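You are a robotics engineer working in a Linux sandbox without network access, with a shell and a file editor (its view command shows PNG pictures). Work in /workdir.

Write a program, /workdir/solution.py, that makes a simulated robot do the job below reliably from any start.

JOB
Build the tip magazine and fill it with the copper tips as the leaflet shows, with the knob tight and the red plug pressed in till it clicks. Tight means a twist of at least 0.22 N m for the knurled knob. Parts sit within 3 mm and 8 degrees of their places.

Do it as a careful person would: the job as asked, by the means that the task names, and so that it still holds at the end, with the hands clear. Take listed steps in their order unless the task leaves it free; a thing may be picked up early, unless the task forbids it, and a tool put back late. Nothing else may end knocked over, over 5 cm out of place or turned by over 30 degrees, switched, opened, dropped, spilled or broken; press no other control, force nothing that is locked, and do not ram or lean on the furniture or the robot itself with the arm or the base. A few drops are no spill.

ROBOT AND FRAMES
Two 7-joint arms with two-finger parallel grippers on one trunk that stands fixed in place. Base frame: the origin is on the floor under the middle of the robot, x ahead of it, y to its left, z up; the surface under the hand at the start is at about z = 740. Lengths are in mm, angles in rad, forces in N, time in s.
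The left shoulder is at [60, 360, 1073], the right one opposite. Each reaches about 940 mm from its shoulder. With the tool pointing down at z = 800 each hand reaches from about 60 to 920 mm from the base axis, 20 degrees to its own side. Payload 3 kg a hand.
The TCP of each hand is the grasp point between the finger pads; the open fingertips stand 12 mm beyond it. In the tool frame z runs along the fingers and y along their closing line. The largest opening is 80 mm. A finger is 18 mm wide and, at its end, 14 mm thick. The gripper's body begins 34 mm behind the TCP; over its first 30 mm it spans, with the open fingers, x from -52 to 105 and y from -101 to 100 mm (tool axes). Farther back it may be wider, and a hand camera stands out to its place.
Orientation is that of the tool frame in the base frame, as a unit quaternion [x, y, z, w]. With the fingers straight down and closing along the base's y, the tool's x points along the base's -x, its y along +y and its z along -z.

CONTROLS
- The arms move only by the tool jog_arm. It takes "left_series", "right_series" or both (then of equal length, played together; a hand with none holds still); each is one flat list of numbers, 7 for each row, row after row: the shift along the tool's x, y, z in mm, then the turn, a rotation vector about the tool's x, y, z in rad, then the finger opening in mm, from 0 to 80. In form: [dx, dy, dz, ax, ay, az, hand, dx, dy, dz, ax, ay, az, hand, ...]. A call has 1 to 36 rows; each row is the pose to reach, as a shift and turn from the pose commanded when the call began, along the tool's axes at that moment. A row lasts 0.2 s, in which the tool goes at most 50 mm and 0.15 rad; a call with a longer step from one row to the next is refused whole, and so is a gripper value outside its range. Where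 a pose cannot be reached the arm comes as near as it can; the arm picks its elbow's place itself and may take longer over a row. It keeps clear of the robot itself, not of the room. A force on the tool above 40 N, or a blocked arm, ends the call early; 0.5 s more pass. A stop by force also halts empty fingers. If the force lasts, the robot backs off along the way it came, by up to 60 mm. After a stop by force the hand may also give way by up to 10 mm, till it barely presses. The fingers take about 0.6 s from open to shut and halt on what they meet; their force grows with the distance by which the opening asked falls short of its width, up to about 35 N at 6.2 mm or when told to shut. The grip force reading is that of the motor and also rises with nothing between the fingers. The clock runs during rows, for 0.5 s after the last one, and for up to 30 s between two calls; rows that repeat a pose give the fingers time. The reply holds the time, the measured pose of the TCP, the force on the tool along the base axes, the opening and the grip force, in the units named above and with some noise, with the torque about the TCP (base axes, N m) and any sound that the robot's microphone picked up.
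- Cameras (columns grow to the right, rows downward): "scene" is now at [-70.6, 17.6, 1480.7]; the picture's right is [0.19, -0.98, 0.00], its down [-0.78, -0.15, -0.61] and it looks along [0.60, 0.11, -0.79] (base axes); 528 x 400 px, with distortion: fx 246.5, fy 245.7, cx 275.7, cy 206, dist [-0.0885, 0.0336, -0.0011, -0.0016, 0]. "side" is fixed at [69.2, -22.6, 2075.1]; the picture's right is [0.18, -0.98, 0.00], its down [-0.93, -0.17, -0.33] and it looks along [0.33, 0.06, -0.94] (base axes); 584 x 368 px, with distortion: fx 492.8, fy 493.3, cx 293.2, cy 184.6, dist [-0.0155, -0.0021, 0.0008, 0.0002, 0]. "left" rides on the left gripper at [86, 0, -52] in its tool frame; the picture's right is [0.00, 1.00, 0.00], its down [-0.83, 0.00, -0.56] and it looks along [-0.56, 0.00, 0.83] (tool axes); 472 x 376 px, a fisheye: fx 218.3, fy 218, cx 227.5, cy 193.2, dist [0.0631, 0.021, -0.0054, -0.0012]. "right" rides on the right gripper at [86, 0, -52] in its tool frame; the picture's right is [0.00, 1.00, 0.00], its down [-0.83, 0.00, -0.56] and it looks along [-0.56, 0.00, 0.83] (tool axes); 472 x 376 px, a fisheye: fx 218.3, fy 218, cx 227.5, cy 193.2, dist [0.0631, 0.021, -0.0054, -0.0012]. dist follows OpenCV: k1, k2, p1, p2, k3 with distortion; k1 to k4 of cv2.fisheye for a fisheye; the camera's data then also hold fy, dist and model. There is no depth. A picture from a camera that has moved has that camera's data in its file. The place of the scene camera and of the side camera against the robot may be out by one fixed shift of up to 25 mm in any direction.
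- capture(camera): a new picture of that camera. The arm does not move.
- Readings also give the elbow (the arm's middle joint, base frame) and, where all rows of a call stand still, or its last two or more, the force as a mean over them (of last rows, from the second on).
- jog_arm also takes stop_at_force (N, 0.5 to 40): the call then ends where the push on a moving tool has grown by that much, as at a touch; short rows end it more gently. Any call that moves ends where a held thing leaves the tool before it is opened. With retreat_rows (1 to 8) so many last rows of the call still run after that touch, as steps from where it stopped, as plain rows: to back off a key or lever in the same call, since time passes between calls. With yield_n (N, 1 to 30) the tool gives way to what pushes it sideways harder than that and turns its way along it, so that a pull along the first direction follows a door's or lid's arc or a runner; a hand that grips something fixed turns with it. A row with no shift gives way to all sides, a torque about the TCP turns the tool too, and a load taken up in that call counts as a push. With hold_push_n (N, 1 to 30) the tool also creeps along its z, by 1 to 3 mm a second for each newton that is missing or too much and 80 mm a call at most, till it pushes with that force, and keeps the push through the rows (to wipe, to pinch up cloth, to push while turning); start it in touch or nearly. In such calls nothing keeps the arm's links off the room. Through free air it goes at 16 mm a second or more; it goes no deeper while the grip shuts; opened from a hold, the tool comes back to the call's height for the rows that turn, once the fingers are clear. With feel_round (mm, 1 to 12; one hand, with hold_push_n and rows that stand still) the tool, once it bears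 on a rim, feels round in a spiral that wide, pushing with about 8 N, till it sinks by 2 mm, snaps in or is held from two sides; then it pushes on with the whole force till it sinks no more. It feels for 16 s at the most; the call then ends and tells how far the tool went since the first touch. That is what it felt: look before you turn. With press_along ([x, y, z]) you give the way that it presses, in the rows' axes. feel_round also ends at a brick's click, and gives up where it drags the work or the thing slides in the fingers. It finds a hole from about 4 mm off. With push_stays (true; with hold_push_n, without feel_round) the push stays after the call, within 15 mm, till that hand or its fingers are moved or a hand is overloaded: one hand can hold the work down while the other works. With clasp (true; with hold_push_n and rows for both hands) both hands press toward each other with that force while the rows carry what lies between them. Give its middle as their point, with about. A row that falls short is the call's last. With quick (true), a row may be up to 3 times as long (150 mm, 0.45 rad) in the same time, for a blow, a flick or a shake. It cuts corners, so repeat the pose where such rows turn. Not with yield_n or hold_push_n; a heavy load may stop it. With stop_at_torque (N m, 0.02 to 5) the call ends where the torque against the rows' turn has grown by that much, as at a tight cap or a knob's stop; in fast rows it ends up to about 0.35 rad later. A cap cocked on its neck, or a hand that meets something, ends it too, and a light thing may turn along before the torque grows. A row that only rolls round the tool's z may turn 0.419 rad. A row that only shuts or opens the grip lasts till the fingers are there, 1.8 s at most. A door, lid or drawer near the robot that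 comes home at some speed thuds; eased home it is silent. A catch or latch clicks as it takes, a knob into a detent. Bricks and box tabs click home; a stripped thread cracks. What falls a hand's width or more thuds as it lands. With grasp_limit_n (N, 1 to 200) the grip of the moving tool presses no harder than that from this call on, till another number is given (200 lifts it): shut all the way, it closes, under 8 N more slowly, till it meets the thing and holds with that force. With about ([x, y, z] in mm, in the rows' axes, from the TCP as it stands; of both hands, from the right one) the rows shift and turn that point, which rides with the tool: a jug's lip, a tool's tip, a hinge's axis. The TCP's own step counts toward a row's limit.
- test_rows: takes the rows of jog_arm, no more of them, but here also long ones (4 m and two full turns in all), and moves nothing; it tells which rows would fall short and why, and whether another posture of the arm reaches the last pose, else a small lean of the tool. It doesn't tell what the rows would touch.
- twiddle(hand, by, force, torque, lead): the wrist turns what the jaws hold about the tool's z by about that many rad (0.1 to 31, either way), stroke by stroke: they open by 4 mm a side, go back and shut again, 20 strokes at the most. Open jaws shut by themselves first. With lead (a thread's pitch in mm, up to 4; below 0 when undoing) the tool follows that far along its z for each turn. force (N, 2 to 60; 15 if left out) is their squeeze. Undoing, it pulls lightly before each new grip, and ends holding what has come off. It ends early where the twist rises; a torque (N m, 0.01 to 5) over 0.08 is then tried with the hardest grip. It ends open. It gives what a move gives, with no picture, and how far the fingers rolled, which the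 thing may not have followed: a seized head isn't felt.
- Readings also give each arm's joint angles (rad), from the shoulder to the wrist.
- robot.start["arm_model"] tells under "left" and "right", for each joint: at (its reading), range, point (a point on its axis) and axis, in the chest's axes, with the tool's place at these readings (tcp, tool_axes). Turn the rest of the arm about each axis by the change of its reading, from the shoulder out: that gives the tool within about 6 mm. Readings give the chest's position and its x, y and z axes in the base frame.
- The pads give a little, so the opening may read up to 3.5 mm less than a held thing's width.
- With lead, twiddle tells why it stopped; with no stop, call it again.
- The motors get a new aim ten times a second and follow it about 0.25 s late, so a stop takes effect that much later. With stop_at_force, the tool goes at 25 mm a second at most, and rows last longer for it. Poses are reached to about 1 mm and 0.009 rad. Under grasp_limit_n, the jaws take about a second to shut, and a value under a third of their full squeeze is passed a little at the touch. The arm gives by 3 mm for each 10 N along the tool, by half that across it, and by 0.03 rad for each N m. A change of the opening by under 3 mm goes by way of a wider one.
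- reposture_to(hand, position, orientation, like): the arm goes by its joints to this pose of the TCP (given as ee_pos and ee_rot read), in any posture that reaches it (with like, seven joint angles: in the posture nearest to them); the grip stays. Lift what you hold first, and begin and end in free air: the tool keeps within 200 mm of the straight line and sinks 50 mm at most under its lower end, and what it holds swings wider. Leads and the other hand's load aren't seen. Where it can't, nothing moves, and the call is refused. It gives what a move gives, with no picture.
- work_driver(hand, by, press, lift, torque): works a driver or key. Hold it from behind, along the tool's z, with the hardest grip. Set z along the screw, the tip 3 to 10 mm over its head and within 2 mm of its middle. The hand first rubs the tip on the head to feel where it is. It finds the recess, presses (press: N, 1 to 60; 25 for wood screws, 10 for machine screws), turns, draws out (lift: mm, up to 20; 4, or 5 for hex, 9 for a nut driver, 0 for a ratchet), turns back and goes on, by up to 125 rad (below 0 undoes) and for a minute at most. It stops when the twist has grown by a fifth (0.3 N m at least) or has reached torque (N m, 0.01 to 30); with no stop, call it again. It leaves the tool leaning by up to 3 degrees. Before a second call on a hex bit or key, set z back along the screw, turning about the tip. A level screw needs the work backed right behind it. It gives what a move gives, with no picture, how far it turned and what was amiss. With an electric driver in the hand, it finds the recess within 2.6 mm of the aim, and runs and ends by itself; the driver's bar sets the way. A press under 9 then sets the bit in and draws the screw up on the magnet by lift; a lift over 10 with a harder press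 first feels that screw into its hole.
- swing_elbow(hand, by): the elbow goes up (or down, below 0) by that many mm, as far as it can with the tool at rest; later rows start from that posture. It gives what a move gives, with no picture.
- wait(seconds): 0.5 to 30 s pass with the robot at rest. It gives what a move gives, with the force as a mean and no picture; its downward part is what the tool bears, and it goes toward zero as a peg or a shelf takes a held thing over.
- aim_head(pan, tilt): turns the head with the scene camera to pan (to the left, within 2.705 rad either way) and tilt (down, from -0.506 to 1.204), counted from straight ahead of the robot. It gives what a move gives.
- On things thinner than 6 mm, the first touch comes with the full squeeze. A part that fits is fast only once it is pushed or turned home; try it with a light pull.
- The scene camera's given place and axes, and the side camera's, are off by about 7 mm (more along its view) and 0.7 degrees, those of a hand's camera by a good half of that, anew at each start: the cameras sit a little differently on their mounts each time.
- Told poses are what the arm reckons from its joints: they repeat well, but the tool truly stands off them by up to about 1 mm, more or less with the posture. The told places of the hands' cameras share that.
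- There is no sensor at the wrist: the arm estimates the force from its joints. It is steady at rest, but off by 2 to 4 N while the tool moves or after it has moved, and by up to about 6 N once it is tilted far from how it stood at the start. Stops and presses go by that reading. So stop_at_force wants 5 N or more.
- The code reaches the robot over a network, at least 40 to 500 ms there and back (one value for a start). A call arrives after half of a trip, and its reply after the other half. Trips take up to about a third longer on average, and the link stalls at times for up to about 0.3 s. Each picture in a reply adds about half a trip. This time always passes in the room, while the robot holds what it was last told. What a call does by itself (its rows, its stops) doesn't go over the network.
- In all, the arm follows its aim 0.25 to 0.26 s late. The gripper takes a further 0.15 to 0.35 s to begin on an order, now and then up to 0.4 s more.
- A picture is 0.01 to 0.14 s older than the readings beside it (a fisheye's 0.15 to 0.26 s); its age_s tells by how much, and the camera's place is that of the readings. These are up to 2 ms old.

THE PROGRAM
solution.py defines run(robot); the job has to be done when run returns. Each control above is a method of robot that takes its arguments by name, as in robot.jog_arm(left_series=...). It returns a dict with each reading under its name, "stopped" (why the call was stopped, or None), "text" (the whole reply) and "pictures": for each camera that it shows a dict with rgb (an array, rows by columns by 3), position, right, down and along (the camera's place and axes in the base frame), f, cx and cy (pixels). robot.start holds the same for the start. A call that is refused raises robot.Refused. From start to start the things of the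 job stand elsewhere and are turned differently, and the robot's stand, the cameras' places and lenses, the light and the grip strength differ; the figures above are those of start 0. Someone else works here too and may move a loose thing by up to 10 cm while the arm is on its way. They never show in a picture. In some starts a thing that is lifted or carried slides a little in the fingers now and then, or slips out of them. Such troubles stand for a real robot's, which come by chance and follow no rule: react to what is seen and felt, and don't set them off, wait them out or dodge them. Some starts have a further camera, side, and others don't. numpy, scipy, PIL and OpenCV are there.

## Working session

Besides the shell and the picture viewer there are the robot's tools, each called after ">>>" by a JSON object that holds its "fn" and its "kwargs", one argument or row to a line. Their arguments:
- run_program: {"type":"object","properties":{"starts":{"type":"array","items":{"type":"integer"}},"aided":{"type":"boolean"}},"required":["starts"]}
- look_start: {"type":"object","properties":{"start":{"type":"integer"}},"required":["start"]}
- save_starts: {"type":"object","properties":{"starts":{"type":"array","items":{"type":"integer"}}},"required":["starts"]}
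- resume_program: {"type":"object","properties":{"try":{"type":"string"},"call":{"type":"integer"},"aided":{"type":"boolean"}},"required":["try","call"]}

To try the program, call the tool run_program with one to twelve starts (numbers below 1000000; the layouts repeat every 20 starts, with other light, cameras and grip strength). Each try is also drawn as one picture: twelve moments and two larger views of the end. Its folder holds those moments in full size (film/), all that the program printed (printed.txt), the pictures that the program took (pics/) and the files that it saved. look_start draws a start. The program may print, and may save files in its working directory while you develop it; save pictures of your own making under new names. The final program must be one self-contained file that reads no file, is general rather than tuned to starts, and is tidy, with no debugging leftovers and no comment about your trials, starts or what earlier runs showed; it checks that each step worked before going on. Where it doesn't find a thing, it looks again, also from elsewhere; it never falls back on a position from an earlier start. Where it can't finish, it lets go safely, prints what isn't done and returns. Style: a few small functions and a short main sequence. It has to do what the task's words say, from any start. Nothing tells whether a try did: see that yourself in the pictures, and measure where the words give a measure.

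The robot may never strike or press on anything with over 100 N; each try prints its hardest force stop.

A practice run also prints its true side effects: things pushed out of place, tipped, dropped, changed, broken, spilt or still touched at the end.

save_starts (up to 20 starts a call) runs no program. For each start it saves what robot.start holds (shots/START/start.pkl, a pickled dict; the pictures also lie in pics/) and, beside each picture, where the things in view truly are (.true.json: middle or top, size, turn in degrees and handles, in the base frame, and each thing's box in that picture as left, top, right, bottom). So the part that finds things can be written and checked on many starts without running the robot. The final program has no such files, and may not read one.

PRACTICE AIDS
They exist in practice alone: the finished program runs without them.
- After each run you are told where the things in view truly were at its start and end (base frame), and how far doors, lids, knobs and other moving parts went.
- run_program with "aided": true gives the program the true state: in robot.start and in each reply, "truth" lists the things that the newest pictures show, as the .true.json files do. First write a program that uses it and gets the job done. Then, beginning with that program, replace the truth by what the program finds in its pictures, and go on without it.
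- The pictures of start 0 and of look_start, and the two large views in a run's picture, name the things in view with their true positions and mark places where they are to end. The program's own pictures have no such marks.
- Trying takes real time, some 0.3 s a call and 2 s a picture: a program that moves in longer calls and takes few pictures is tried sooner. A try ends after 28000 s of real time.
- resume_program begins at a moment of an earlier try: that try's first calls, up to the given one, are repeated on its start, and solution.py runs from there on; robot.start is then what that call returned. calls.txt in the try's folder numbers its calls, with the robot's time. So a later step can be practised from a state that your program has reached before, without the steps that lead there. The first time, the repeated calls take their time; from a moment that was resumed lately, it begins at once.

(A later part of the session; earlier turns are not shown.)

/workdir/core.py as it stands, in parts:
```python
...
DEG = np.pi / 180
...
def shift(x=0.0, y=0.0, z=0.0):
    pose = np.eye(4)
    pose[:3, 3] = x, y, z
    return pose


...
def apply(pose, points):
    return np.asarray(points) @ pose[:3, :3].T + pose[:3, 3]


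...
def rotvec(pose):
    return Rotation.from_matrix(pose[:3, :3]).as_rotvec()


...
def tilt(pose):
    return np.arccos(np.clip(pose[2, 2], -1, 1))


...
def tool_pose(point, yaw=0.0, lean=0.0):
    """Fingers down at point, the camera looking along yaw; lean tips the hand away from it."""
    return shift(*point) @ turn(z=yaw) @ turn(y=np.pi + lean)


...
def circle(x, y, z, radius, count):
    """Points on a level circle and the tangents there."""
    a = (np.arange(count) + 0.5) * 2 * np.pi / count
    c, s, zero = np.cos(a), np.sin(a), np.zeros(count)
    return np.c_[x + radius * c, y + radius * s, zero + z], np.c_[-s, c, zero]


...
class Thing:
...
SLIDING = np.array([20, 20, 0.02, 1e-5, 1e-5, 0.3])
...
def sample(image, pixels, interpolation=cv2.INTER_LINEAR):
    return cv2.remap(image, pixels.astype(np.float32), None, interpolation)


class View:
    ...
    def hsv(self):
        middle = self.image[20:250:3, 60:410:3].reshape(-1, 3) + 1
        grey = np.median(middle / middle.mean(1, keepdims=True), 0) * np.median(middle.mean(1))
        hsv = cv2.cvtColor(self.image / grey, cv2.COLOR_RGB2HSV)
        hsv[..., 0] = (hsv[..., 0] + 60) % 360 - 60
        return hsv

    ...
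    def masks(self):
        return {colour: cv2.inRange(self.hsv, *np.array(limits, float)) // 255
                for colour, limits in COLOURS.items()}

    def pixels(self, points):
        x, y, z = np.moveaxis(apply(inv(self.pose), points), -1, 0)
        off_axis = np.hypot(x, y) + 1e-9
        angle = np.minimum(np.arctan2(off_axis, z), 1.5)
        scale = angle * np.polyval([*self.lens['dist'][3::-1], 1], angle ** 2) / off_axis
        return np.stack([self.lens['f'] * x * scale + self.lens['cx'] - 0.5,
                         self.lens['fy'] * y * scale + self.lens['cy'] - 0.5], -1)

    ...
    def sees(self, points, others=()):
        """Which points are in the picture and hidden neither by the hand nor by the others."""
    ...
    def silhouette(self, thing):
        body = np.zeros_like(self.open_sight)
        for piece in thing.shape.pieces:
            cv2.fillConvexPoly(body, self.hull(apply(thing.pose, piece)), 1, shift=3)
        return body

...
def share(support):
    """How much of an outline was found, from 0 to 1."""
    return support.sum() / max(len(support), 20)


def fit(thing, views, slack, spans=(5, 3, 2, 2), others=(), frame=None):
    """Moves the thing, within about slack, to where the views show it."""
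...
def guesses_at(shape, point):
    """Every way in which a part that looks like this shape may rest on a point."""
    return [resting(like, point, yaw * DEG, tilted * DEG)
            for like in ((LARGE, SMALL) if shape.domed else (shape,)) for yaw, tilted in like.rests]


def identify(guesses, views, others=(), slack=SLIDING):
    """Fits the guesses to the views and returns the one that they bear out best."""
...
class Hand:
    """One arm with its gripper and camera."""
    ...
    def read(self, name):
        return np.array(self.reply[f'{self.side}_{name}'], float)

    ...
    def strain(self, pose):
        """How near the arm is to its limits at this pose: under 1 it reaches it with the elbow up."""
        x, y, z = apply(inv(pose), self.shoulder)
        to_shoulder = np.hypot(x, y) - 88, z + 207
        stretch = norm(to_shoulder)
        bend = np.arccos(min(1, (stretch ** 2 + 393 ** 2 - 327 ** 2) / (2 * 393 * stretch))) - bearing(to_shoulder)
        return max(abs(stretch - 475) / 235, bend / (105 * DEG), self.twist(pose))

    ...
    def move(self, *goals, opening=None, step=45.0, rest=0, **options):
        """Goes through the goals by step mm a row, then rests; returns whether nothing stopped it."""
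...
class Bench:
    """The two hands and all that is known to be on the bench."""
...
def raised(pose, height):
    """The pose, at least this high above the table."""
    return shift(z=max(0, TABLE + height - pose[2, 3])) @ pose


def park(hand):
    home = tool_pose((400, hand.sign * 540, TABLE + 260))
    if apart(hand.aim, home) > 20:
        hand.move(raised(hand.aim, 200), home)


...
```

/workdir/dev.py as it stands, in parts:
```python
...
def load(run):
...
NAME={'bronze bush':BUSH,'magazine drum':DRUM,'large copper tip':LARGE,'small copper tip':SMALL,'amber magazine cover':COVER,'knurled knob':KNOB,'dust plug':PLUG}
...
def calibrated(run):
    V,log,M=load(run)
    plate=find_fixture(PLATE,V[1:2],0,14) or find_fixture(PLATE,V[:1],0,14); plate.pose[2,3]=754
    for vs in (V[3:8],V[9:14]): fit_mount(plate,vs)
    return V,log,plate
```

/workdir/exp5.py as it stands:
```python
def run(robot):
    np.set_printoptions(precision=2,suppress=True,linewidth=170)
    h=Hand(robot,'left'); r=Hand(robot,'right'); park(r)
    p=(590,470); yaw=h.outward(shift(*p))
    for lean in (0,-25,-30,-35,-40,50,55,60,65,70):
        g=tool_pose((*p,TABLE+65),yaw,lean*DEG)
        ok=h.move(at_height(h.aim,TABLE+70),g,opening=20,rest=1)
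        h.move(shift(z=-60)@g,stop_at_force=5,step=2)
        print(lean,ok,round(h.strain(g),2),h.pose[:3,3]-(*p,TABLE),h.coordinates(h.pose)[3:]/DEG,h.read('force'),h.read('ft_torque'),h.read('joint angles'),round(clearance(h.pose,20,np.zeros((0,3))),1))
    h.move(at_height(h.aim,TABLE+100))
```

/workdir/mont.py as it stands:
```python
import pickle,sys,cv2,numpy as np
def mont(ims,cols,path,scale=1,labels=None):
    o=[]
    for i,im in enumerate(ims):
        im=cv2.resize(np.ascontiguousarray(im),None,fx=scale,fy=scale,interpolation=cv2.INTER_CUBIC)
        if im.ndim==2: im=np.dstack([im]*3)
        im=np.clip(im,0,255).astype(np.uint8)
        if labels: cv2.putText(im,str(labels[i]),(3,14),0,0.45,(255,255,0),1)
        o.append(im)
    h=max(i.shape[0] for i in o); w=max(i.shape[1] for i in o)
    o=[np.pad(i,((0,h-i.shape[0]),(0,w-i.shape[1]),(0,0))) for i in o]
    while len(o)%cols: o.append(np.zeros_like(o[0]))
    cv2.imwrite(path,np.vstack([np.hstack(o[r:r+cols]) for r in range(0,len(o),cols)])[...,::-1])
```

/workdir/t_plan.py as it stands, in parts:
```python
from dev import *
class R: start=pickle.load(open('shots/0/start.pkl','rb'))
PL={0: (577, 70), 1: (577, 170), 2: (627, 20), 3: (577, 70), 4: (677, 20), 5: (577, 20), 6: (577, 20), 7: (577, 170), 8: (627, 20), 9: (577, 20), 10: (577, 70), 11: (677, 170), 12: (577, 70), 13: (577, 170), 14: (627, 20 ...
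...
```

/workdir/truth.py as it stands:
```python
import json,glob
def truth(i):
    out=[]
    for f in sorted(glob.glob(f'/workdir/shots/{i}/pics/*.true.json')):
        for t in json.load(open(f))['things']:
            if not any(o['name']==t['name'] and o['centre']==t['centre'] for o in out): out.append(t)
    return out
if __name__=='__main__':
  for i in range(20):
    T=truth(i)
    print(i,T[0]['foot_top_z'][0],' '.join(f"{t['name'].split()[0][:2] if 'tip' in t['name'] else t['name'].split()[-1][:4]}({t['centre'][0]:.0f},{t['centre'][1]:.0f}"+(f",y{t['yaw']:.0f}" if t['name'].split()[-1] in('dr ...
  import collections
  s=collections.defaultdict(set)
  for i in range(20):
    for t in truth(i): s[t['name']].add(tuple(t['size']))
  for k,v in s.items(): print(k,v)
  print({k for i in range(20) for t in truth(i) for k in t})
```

View /workdir/v/a.png

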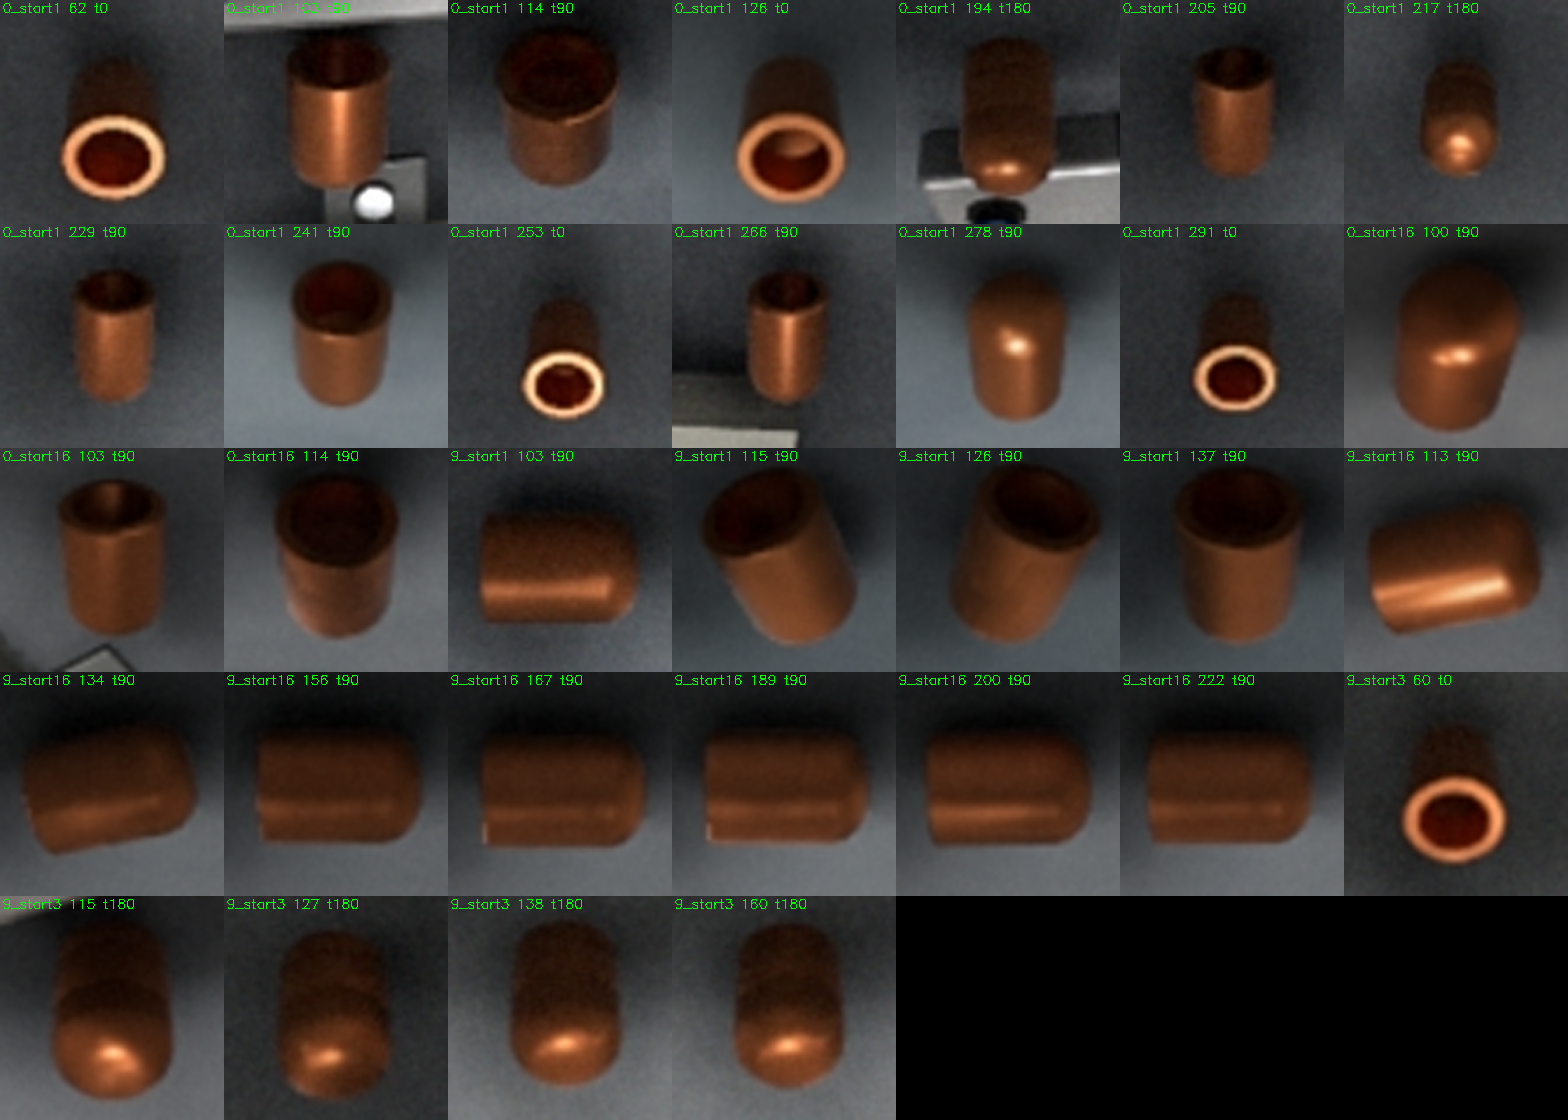

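```bash
cd /workdir && cat > t_hov2.py <<'E'
from dev import *
D=pickle.load(open('hov.pkl','rb'))
def feat(view,thing):
    eye=apply(inv(thing.pose),view.eye); s=thing.shape
    op=eye[2]>0
    P=np.vstack([circle(0,0,s.height*op,r*s.tubes[0][3],8)[0] for r in(.3,.6)])
    h=sample(view.hsv,view.pixels(apply(thing.pose,P))[None])[0]
    body=view.hsv[(view.silhouette(thing)&view.masks['copper'])>0]
    return int(op),round(abs(eye[2])/norm(eye),2),np.median(h,0),np.median(body,0)
R=[]
for run,c,v,t,_,l in D:
    sh=NAME[t['name']]
    G=[g for g in guesses_at(sh,(*t['centre'][:2],740)) if g.shape is sh and abs(tilt(g.pose)/DEG-t.get('tilt',0))<20]
    b=identify(G,[v])
    f=feat(v,b)
    if t.get('tilt',0)>20: print(run,c,b,*f)
    else: R.append(np.r_[f[2],f[3]])
R=np.array(R); print(np.percentile(R,[0,5,50,95,100],axis=0))
E
python3 t_hov2.py
```

```text
010_start1 103 large tip q0.55 [537.   56.8 749.7] t90 b86 1 0.65 [8.68 0.93 0.4 ] [19.83  0.69  1.23]
010_start1 114 large tip q0.47 [ 317.7 -130.4  749.7] t90 b118 1 0.87 [5.32 0.97 0.45] [17.97  0.67  1.13]
010_start1 194 small tip q0.68 [487.6 101.3 752.7] t180 b-179 0 0.47 [18.83  0.6   2.54] [19.96  0.75  1.03]
010_start1 205 small tip q0.59 [345.8 141.2 747.7] t90 b143 1 0.66 [11.05  0.93  0.42] [19.49  0.72  1.43]
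010_start1 217 small tip q0.84 [337.9 144.5 752.6] t180 b-6 0 0.81 [20.45  0.69  1.97] [20.34  0.71  0.77]
010_start1 229 small tip q0.58 [345.7 141.2 747.7] t90 b140 1 0.65 [11.35  0.93  0.41] [19.6   0.7   1.41]
010_start1 241 small tip q0.52 [347.3 140.5 747.7] t90 b-121 1 0.85 [5.48 0.99 0.48] [18.93  0.67  1.37]
010_start1 266 small tip q0.57 [581.3  33.5 747.7] t90 b91 1 0.66 [8.23 0.9  0.26] [20.04  0.69  0.77]
010_start1 278 small tip q0.84 [375.6 168.7 747.7] t90 b58 0 0.77 [19.93  0.79  0.67] [19.75  0.7   1.5 ]
010_start16 100 large tip q0.82 [ 577.9 -189.3  749.7] t90 b-34 0 0.79 [19.86  0.82  0.38] [19.82  0.71  0.82]
010_start16 103 large tip q0.68 [ 576.2 -187.6  749.7] t90 b-33 1 0.64 [16.42  0.88  0.48] [20.03  0.73  1.04]
010_start16 114 large tip q0.49 [ 647.  -251.1  749.7] t90 b-169 1 0.86 [6.68 0.92 0.31] [18.43  0.66  0.94]
009_start1 103 large tip q0.82 [628.    1.  749.7] t90 b-115 1 0.09 [19.69  0.69  0.79] [19.92  0.73  0.78]
009_start1 115 large tip q0.59 [681.1 -38.5 749.7] t90 b-122 1 0.74 [8.44 0.97 0.38] [19.38  0.72  1.14]
009_start1 126 large tip q0.63 [679.  -39.4 749.7] t90 b-155 1 0.74 [6.19 0.95 0.31] [19.37  0.72  1.06]
009_start1 137 large tip q0.55 [680.1 -38.3 749.7] t90 b-152 1 0.77 [5.7  0.96 0.27] [19.18  0.72  1.04]
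009_start16 113 large tip q0.82 [ 577.5 -187.3  749.7] t90 b-34 0 0.11 [18.68  0.26  0.69] [20.06  0.72  1.14]
009_start16 134 large tip q0.72 [ 648.  -249.8  749.7] t90 b-64 0 0.13 [20.64  0.31  0.5 ] [20.16  0.74  0.7 ]
009_start16 156 large tip q0.78 [ 646.6 -250.6  749.7] t90 b-79 1 0.1 [19.38  0.69  0.75] [19.71  0.76  0.77]
009_start16 167 large tip q0.73 [ 647.8 -250.2  749.7] t90 b-79 1 0.09 [20.02  0.7   0.72] [19.95  0.74  0.77]
009_start16 189 large tip q0.75 [ 646.7 -250.8  749.7] t90 b-82 1 0.12 [20.19  0.66  0.71] [19.95  0.73  0.74]
009_start16 200 large tip q0.83 [ 648.2 -249.7  749.7] t90 b-76 1 0.06 [19.73  0.7   0.84] [19.52  0.74  0.84]
009_start16 222 large tip q0.79 [ 646.4 -250.2  749.7] t90 b-79 1 0.09 [19.6   0.67  0.74] [19.94  0.73  0.77]
009_start3 115 large tip q0.76 [539.8 184.9 753.7] t180 b-43 0 0.62 [19.83  0.69  1.44] [19.72  0.76  0.51]
009_start3 127 large tip q0.81 [374.8 190.7 753.7] t180 b50 0 0.61 [19.82  0.72  1.45] [20.03  0.76  0.81]
009_start3 138 large tip q0.87 [433.8 191.5 753.6] t180 b-79 0 0.62 [19.87  0.7   1.6 ] [20.13  0.74  0.61]
009_start3 160 large tip q0.89 [437.1 190.1 753.6] t180 b7 0 0.61 [19.78  0.7   1.64] [20.03  0.74  0.65]
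[[ 4.21  0.9   0.53 18.21  0.6   0.49]
 [ 4.91  0.95  0.56 18.5   0.63  0.58]
 [ 7.82  0.98  0.78 19.26  0.67  0.93]
 [10.94  0.99  1.17 20.02  0.72  1.38]
 [12.34  1.    1.19 20.72  0.73  1.41]]
```

```bash
cd /workdir && cat > t_hov3.py <<'E'
from dev import *
R=[]
for run in ('010_start1','010_start16','010_start3','010_start11','009_start10','009_start18','008_start8','007_start0'):
    try: V,log,plate=calibrated(run)
    except Exception as e: print(run,e); continue
    for v in V[:22]:
        for t in v.truth or []:
            if 'copper tip' in t['name'] and not t.get('tilt') and t['centre'][2]<760:
                s=NAME[t['name']]; th=Thing(s,shift(*t['centre'][:2],740))
                if not v.sees(th.cloud).all(): continue
                fit(th,[v],SLIDING,(3,2,2))
                eye=apply(inv(th.pose),v.eye)
                end=circle(0,0,s.height,2.5,12)[0]
                hue=np.median(sample(v.hsv[...,0],v.pixels(apply(th.pose,end))[None]))
                body=np.median(v.hsv[(v.silhouette(th)&v.masks['copper'])>0,0])
                R.append((norm(eye),eye[2]/norm(eye),hue,body))
    r=np.array(R); print(run,np.nanpercentile(r[-60:,3],[5,50,95]))
R=np.array(R)
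for d in range(100,600,50):
  for c in((.3,.5),(.5,.7),(.7,1)):
    k=(R[:,0]>=d)&(R[:,0]<d+50)&(R[:,1]>c[0])&(R[:,1]<=c[1])
    if k.sum()>2: print(d,c,k.sum(),np.nanpercentile(R[k,2],[50,90,100]),np.nanpercentile(R[k,2]-R[k,3],[50,90,100]))
E
python3 t_hov3.py 2>&1 | grep -v Warn
```

```text
  return _methods._mean(a, axis=axis, dtype=dtype,
  ret = ret.dtype.type(ret / rcount)
010_start1 [18.32 19.19 20.67]
010_start16 [18.59 19.66 20.27]
010_start3 [18.33 19.46 22.63]
010_start11 [18.64 19.77 20.97]
009_start10 [18.27 19.29 20.44]
009_start18 [18.98 19.98 21.26]
008_start8 axes exceeds dimensionality of input
007_start0 [17.71 18.65 19.62]
150 (0.7, 1) 9 [11.57 37.16 51.42] [-7.58 16.19 31.94]
200 (0.3, 0.5) 3 [15.69 16.62 16.85] [-4.47 -3.68 -3.48]
200 (0.5, 0.7) 9 [11.57 13.38 13.97] [-7.42 -5.73 -5.34]
200 (0.7, 1) 47 [11.69 20.89 58.2 ] [-7.15 -0.19 35.24]
250 (0.5, 0.7) 56 [ 12.51  15.13 228.42] [-7.47 -5.27 -3.85]
250 (0.7, 1) 69 [14.39 27.44 50.38] [-4.68  5.38 25.88]
300 (0.3, 0.5) 9 [15.09 17.56 18.13] [-4.82 -2.28 -0.66]
300 (0.5, 0.7) 54 [ 12.57  14.69 219.15] [-7.   -5.21 -2.79]
300 (0.7, 1) 66 [15.01 22.82 31.2 ] [-3.57  1.28  5.36]
350 (0.3, 0.5) 30 [ 17.64  21.46 226.81] [-2.89  0.94  6.84]
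350 (0.5, 0.7) 31 [12.52 15.85 17.87] [-6.93 -3.84 -2.71]
350 (0.7, 1) 46 [22.47 34.82 43.36] [ 0.16 10.74 25.2 ]
400 (0.3, 0.5) 21 [18.03 20.87 22.48] [-1.83  0.71  2.14]
400 (0.5, 0.7) 21 [12.9  15.67 19.05] [-5.33 -4.36 -0.91]
400 (0.7, 1) 20 [20.91 23.37 24.03] [1.67 3.72 5.05]
450 (0.3, 0.5) 24 [17.96 19.67 22.11] [-1.7  -0.71  1.66]
450 (0.5, 0.7) 12 [13.74 16.59 18.17] [-5.34 -2.94 -1.84]
450 (0.7, 1) 13 [15.54 18.41 21.24] [-3.02 -0.45  1.78]
500 (0.3, 0.5) 8 [17.94 20.11 20.45] [-1.78 -0.01  0.19]
500 (0.5, 0.7) 13 [15.09 15.78 16.07] [-4.22 -2.84 -2.82]
550 (0.5, 0.7) 7 [14.27 16.02 16.41] [-4.95 -2.21 -2.05]
```

```bash
cd /workdir && cat > t_hov3.py <<'E'
from dev import *
def feat(v,th):
    eye=apply(inv(th.pose),v.eye); s=th.shape
    end=circle(0,0,s.height*(eye[2]>0),0.6*s.tubes[0][3],16)[0]
    h=sample(v.hsv,v.pixels(apply(th.pose,end))[None])[0]
    return norm(eye),eye[2]/norm(eye),np.mean((h[:,0]<17)&(h[:,1]>.7))
R=[]
for run in ('010_start1','010_start16','010_start3','010_start11','009_start10','009_start18','007_start0'):
    V,log,plate=calibrated(run)
    for v in V[:22]:
        for t in v.truth or []:
            if 'copper tip' in t['name'] and not t.get('tilt') and t['centre'][2]<760:
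                s=NAME[t['name']]; th=Thing(s,shift(*t['centre'][:2],740))
                if not v.sees(th.cloud).all(): continue
                if share(fit(th,[v],SLIDING,(3,2,2)))>.4: R.append(feat(v,th))
for run,c,v,t,_,l in pickle.load(open('hov.pkl','rb')):
    sh=NAME[t['name']]
    G=[g for g in guesses_at(sh,(*t['centre'][:2],740)) if g.shape is sh and abs(tilt(g.pose)/DEG-t.get('tilt',0))<20]
    R.append(feat(v,identify(G,[v])))
R=np.array(R)
for d in range(50,450,50):
  for c in((-1,-.45),(.45,.7),(.7,.85),(.85,.93),(.93,1)):
    k=(R[:,0]>=d)&(R[:,0]<d+50)&(R[:,1]>c[0])&(R[:,1]<=c[1])
    if k.sum(): print(d,c,k.sum(),np.nanpercentile(R[k,2],[0,10,50,90,100]))
E
python3 t_hov3.py 2>&1 | grep -v Warn
```

```text
100 (-1, -0.45) 8 [0. 0. 0. 0. 0.]
100 (0.7, 0.85) 4 [1. 1. 1. 1. 1.]
100 (0.85, 0.93) 2 [1. 1. 1. 1. 1.]
150 (0.45, 0.7) 5 [0.75 0.82 1.   1.   1.  ]
150 (0.7, 0.85) 8 [0.75 0.79 1.   1.   1.  ]
150 (0.85, 0.93) 48 [0.   0.69 0.97 1.   1.  ]
150 (0.93, 1) 2 [0.   0.04 0.22 0.39 0.44]
200 (0.45, 0.7) 9 [0.88 0.93 1.   1.   1.  ]
200 (0.7, 0.85) 31 [0.62 0.69 0.81 1.   1.  ]
200 (0.85, 0.93) 10 [0.5  0.5  0.62 0.77 1.  ]
200 (0.93, 1) 6 [0.   0.   0.06 0.56 0.62]
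250 (0.45, 0.7) 52 [0.25 0.69 1.   1.   1.  ]
250 (0.7, 0.85) 40 [0.31 0.62 0.75 1.   1.  ]
250 (0.85, 0.93) 17 [0.12 0.29 0.44 0.62 0.69]
250 (0.93, 1) 12 [0.   0.   0.   0.11 0.25]
300 (0.45, 0.7) 61 [0.   0.31 0.94 1.   1.  ]
300 (0.7, 0.85) 44 [0.38 0.46 0.75 1.   1.  ]
300 (0.85, 0.93) 18 [0.25 0.25 0.41 0.5  0.56]
300 (0.93, 1) 4 [0. 0. 0. 0. 0.]
350 (0.45, 0.7) 42 [0.   0.   0.62 1.   1.  ]
350 (0.7, 0.85) 20 [0.38 0.56 0.69 1.   1.  ]
350 (0.85, 0.93) 14 [0.   0.   0.   0.04 0.5 ]
350 (0.93, 1) 12 [0. 0. 0. 0. 0.]
400 (0.45, 0.7) 22 [0.   0.08 0.66 0.93 1.  ]
400 (0.7, 0.85) 20 [0.   0.17 0.34 0.44 0.62]
```

```bash
cd /workdir && cat > exp6.py <<'E'
def run(robot):
    import pickle
    bench = Bench(robot); out=[]
    for hand in bench.hands:
        for r in (330, 450, 600, 720):
          for az in (10,-45):
            for yaw in range(-190, 101, 36):
                for lean in (-30, 30):
                    a=hand.sign*az*DEG
                    p=np.r_[hand.shoulder[:2]+r*np.array([np.cos(a),np.sin(a)]),760]
                    goal=tool_pose(p,a+hand.sign*yaw*DEG*0.999,lean*DEG)
                    path=hand.path(hand.aim,[raised(goal,100),goal],45)
                    path=[path[i] for i in np.linspace(0,len(path)-1,min(20,len(path))).astype(int)]
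                    rows=[[*row[:3, 3], *rotvec(row), 80] for row in inv(hand.aim) @ path]
                    try: t=robot.test_rows(**{f'{hand.side}_series':np.ravel(rows).tolist()})['text']
                    except robot.Refused as e: t='REF '+str(e)
                    out.append((hand.side,r,az,yaw,lean,goal,t))
    pickle.dump(out,open('rows.pkl','wb'))
    for hand in bench.hands:
        for k in range(2):
            hand.move(tool_pose((650,0,900),-hand.sign*2.5)); park(hand)
            print(hand.read('joint angles'),hand.reply['t'])
            r=robot.reposture_to(hand=hand.side,position=hand.reply[hand.side+'_ee_pos'],orientation=hand.reply[hand.side+'_ee_rot'],like=[hand.sign*0.5,-0.4,0,2.7,0,0.8,hand.sign*0.5])
            hand.reply=r; hand.aim=hand.pose
            print(hand.read('joint angles'),hand.read('ee_pos'),r['t'],r['stopped'],[l for l in r['text'].split('\n') if not l.startswith(('left_', 'right_', 'chest', 'head'))])
E
python3 -c "import dev" && cat core.py exp6.py > solution.py
```

```text
(no output)
```

>>> {"fn": "run_program", "kwargs": {
  "starts": [0],
  "aided": true
}}

```text
start 0: the program ran to its end; ended at 91 s after 300 calls; force stops 0; side effects: none; picture: runs/011_start0/film.png
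truly, at the start (base frame, mm): bronze bush middle [439.0, 53.0, 758.0], turned -79.0 degrees; magazine drum middle [454.0, 276.0, 756.0], turned -177.0 degrees; large copper tip middle [408.0, -76.0, 753.0], turned 74.0 degrees; small copper tip middle [433.0, -158.0, 752.0], turned -17.0 degrees; large copper tip middle [341.0, -91.0, 753.0], turned -89.0 degrees; small copper tip middle [731.0, 49.0, 752.0], turned 121.0 degrees; large copper tip middle [632.0, -129.0, 753.0], turned -18.0 degrees; small copper tip middle [783.0, -197.0, 752.0], turned 176.0 degrees; large copper tip middle [323.0, -158.0, 753.0], turned 157.0 degrees; small copper tip middle [469.0, -37.0, 752.0], turned -1.0 degrees; amber magazine cover middle [688.0, 308.0, 748.0], turned -89.0 degrees; knurled knob middle [667.0, 195.0, 749.0], turned 100.0 degrees; dust plug middle [721.0, -4.0, 750.0], turned 51.0 degrees; leaflet middle [880.0, 68.0, 873.0], turned -92.0 degrees
truly, at the end (base frame, mm): bronze bush middle [439.0, 53.0, 758.0], turned -79.0 degrees; magazine drum middle [454.0, 276.0, 756.0], turned -177.0 degrees; large copper tip middle [408.0, -76.0, 753.0], turned 74.0 degrees; small copper tip middle [433.0, -158.0, 752.0], turned -17.0 degrees; large copper tip middle [341.0, -91.0, 753.0], turned -89.0 degrees; small copper tip middle [731.0, 49.0, 752.0], turned 121.0 degrees; large copper tip middle [632.0, -129.0, 753.0], turned -18.0 degrees; small copper tip middle [783.0, -197.0, 752.0], turned 176.0 degrees; large copper tip middle [323.0, -158.0, 753.0], turned 157.0 degrees; small copper tip middle [469.0, -37.0, 752.0], turned -1.0 degrees; amber magazine cover middle [688.0, 308.0, 748.0], turned -89.0 degrees; knurled knob middle [667.0, 195.0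, 749.0], turned 100.0 degrees; dust plug middle [721.0, -4.0, 750.0], turned 51.0 degrees
[-0.454 -0.405 -0.035  2.688 -0.016  0.86  -0.469] 60.1
[ 0.117 -0.485 -0.616  2.674 -0.342  0.906 -0.222] [ 399.2  540.  1000.2] 61.9 None ['t: 61.9']
[ 0.096 -0.482 -0.595  2.683 -0.34   0.894 -0.223] 70.7
[ 0.096 -0.48  -0.593  2.681 -0.342  0.894 -0.223] [399.5 539.6 999.3] 71.5 None ['t: 71.5']
[-0.422 -0.405 -0.07   2.69  -0.033  0.855 -0.461] 80.5
[-0.464 -0.403 -0.026  2.69  -0.01   0.853 -0.48 ] [ 399.3 -540.4  999.7] 81.4 None ['t: 81.4']
[-4.85e-01 -4.05e-01 -7.00e-03  2.69e+00  2.00e-03  8.59e-01 -4.89e-01] 90.2
[-4.85e-01 -4.05e-01 -7.00e-03  2.69e+00  2.00e-03  8.60e-01 -4.90e-01] [ 398.  -540.1  999.8] 91.1 None ['t: 91.1']
```

```bash
cd /workdir && python3 - <<'E'
from dev import *
out=pickle.load(open('runs/011_start0/rows.pkl','rb'))
start=pickle.load(open('shots/0/start.pkl','rb'))
class R: pass
R.start=start
H={s:Hand(R,s) for s in('left','right')}
for h in H.values(): h.twist=lambda p:0
from collections import Counter
print(Counter(o[-1][:60] for o in out).most_common(3))
cur=None
for s,r,az,yaw,lean,goal,t in sorted(out,key=lambda o:(o[0],o[4],o[1],o[2],o[3])):
    if s=='right': continue
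    if cur!=(s,lean,r,az): cur=(s,lean,r,az); print(); print(cur,end=' ')
    ok='short' not in t
    print(f"{yaw}:{'ok' if ok else 'XX'+''.join(re.findall(r'joint ([0-9, ]+)',t)[:1]).replace(' ','')}{H[s].strain(goal):.2f}",end=' ')
E
```

```text
[('every row is in reach', 228), ('left hand would fall short: row 16, 17, 18, 19, 20 (row 16: ', 4), ('right hand would fall short: row 15, 16, 17, 18, 19, 20 (row', 4)]

('left', -30, 330, -45) -190:XX2,70.46 -154:XX2,70.49 -118:ok0.64 -82:ok0.86 -46:ok1.02 -10:ok1.28 26:ok1.18 62:ok0.96 98:ok0.76 
('left', -30, 330, 10) -190:ok0.46 -154:ok0.49 -118:ok0.64 -82:ok0.86 -46:ok1.02 -10:ok1.28 26:ok1.18 62:ok0.96 98:ok0.76 
('left', -30, 450, -45) -190:XX2,70.22 -154:XX2,70.25 -118:ok0.39 -82:ok0.61 -46:ok0.89 -10:ok1.10 26:ok1.03 62:ok0.77 98:ok0.50 
('left', -30, 450, 10) -190:ok0.22 -154:ok0.25 -118:ok0.39 -82:ok0.61 -46:ok0.89 -10:ok1.10 26:ok1.03 62:ok0.77 98:ok0.50 
('left', -30, 600, -45) -190:XX0.67 -154:XX0.63 -118:ok0.45 -82:ok0.48 -46:ok0.74 -10:ok0.92 26:ok0.86 62:ok0.63 98:ok0.37 
('left', -30, 600, 10) -190:ok0.67 -154:ok0.63 -118:ok0.45 -82:ok0.48 -46:ok0.74 -10:ok0.92 26:ok0.86 62:ok0.63 98:ok0.37 
('left', -30, 720, -45) -190:XX1.18 -154:XX1.14 -118:ok0.95 -82:ok0.70 -46:ok0.61 -10:ok0.77 26:ok0.72 62:XX0.57 98:XX0.81 
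('left', -30, 720, 10) -190:XX1.18 -154:XX1.14 -118:ok0.95 -82:ok0.70 -46:ok0.61 -10:ok0.77 26:ok0.72 62:ok0.57 98:ok0.81 
('left', 30, 330, -45) -190:ok1.28 -154:ok1.18 -118:ok0.96 -82:ok0.76 -46:ok0.56 -10:ok0.46 26:ok0.49 62:ok0.64 98:ok0.86 
('left', 30, 330, 10) -190:ok1.28 -154:ok1.18 -118:ok0.96 -82:ok0.76 -46:ok0.56 -10:ok0.46 26:ok0.49 62:ok0.64 98:ok0.86 
('left', 30, 450, -45) -190:XX71.10 -154:ok1.03 -118:ok0.76 -82:ok0.50 -46:ok0.31 -10:ok0.22 26:ok0.25 62:ok0.39 98:ok0.61 
('left', 30, 450, 10) -190:ok1.10 -154:ok1.03 -118:ok0.76 -82:ok0.50 -46:ok0.31 -10:ok0.22 26:ok0.25 62:ok0.39 98:ok0.61 
('left', 30, 600, -45) -190:XX70.92 -154:XX0.86 -118:ok0.63 -82:XX0.36 -46:XX0.55 -10:XX0.67 26:ok0.63 62:ok0.45 98:ok0.48 
('left', 30, 600, 10) -190:ok0.92 -154:ok0.86 -118:ok0.63 -82:ok0.36 -46:ok0.55 -10:ok0.67 26:ok0.63 62:ok0.45 98:ok0.48 
('left', 30, 720, -45) -190:XX0.77 -154:XX0.72 -118:XX0.57 -82:XX0.81 -46:XX1.05 -10:XX1.17 26:XX1.14 62:XX0.95 98:ok0.70 
('left', 30, 720, 10) -190:ok0.77 -154:ok0.72 -118:ok0.57 -82:ok0.81 -46:ok1.05 -10:XX1.17 26:XX1.14 62:ok0.95 98:ok0.70 
```

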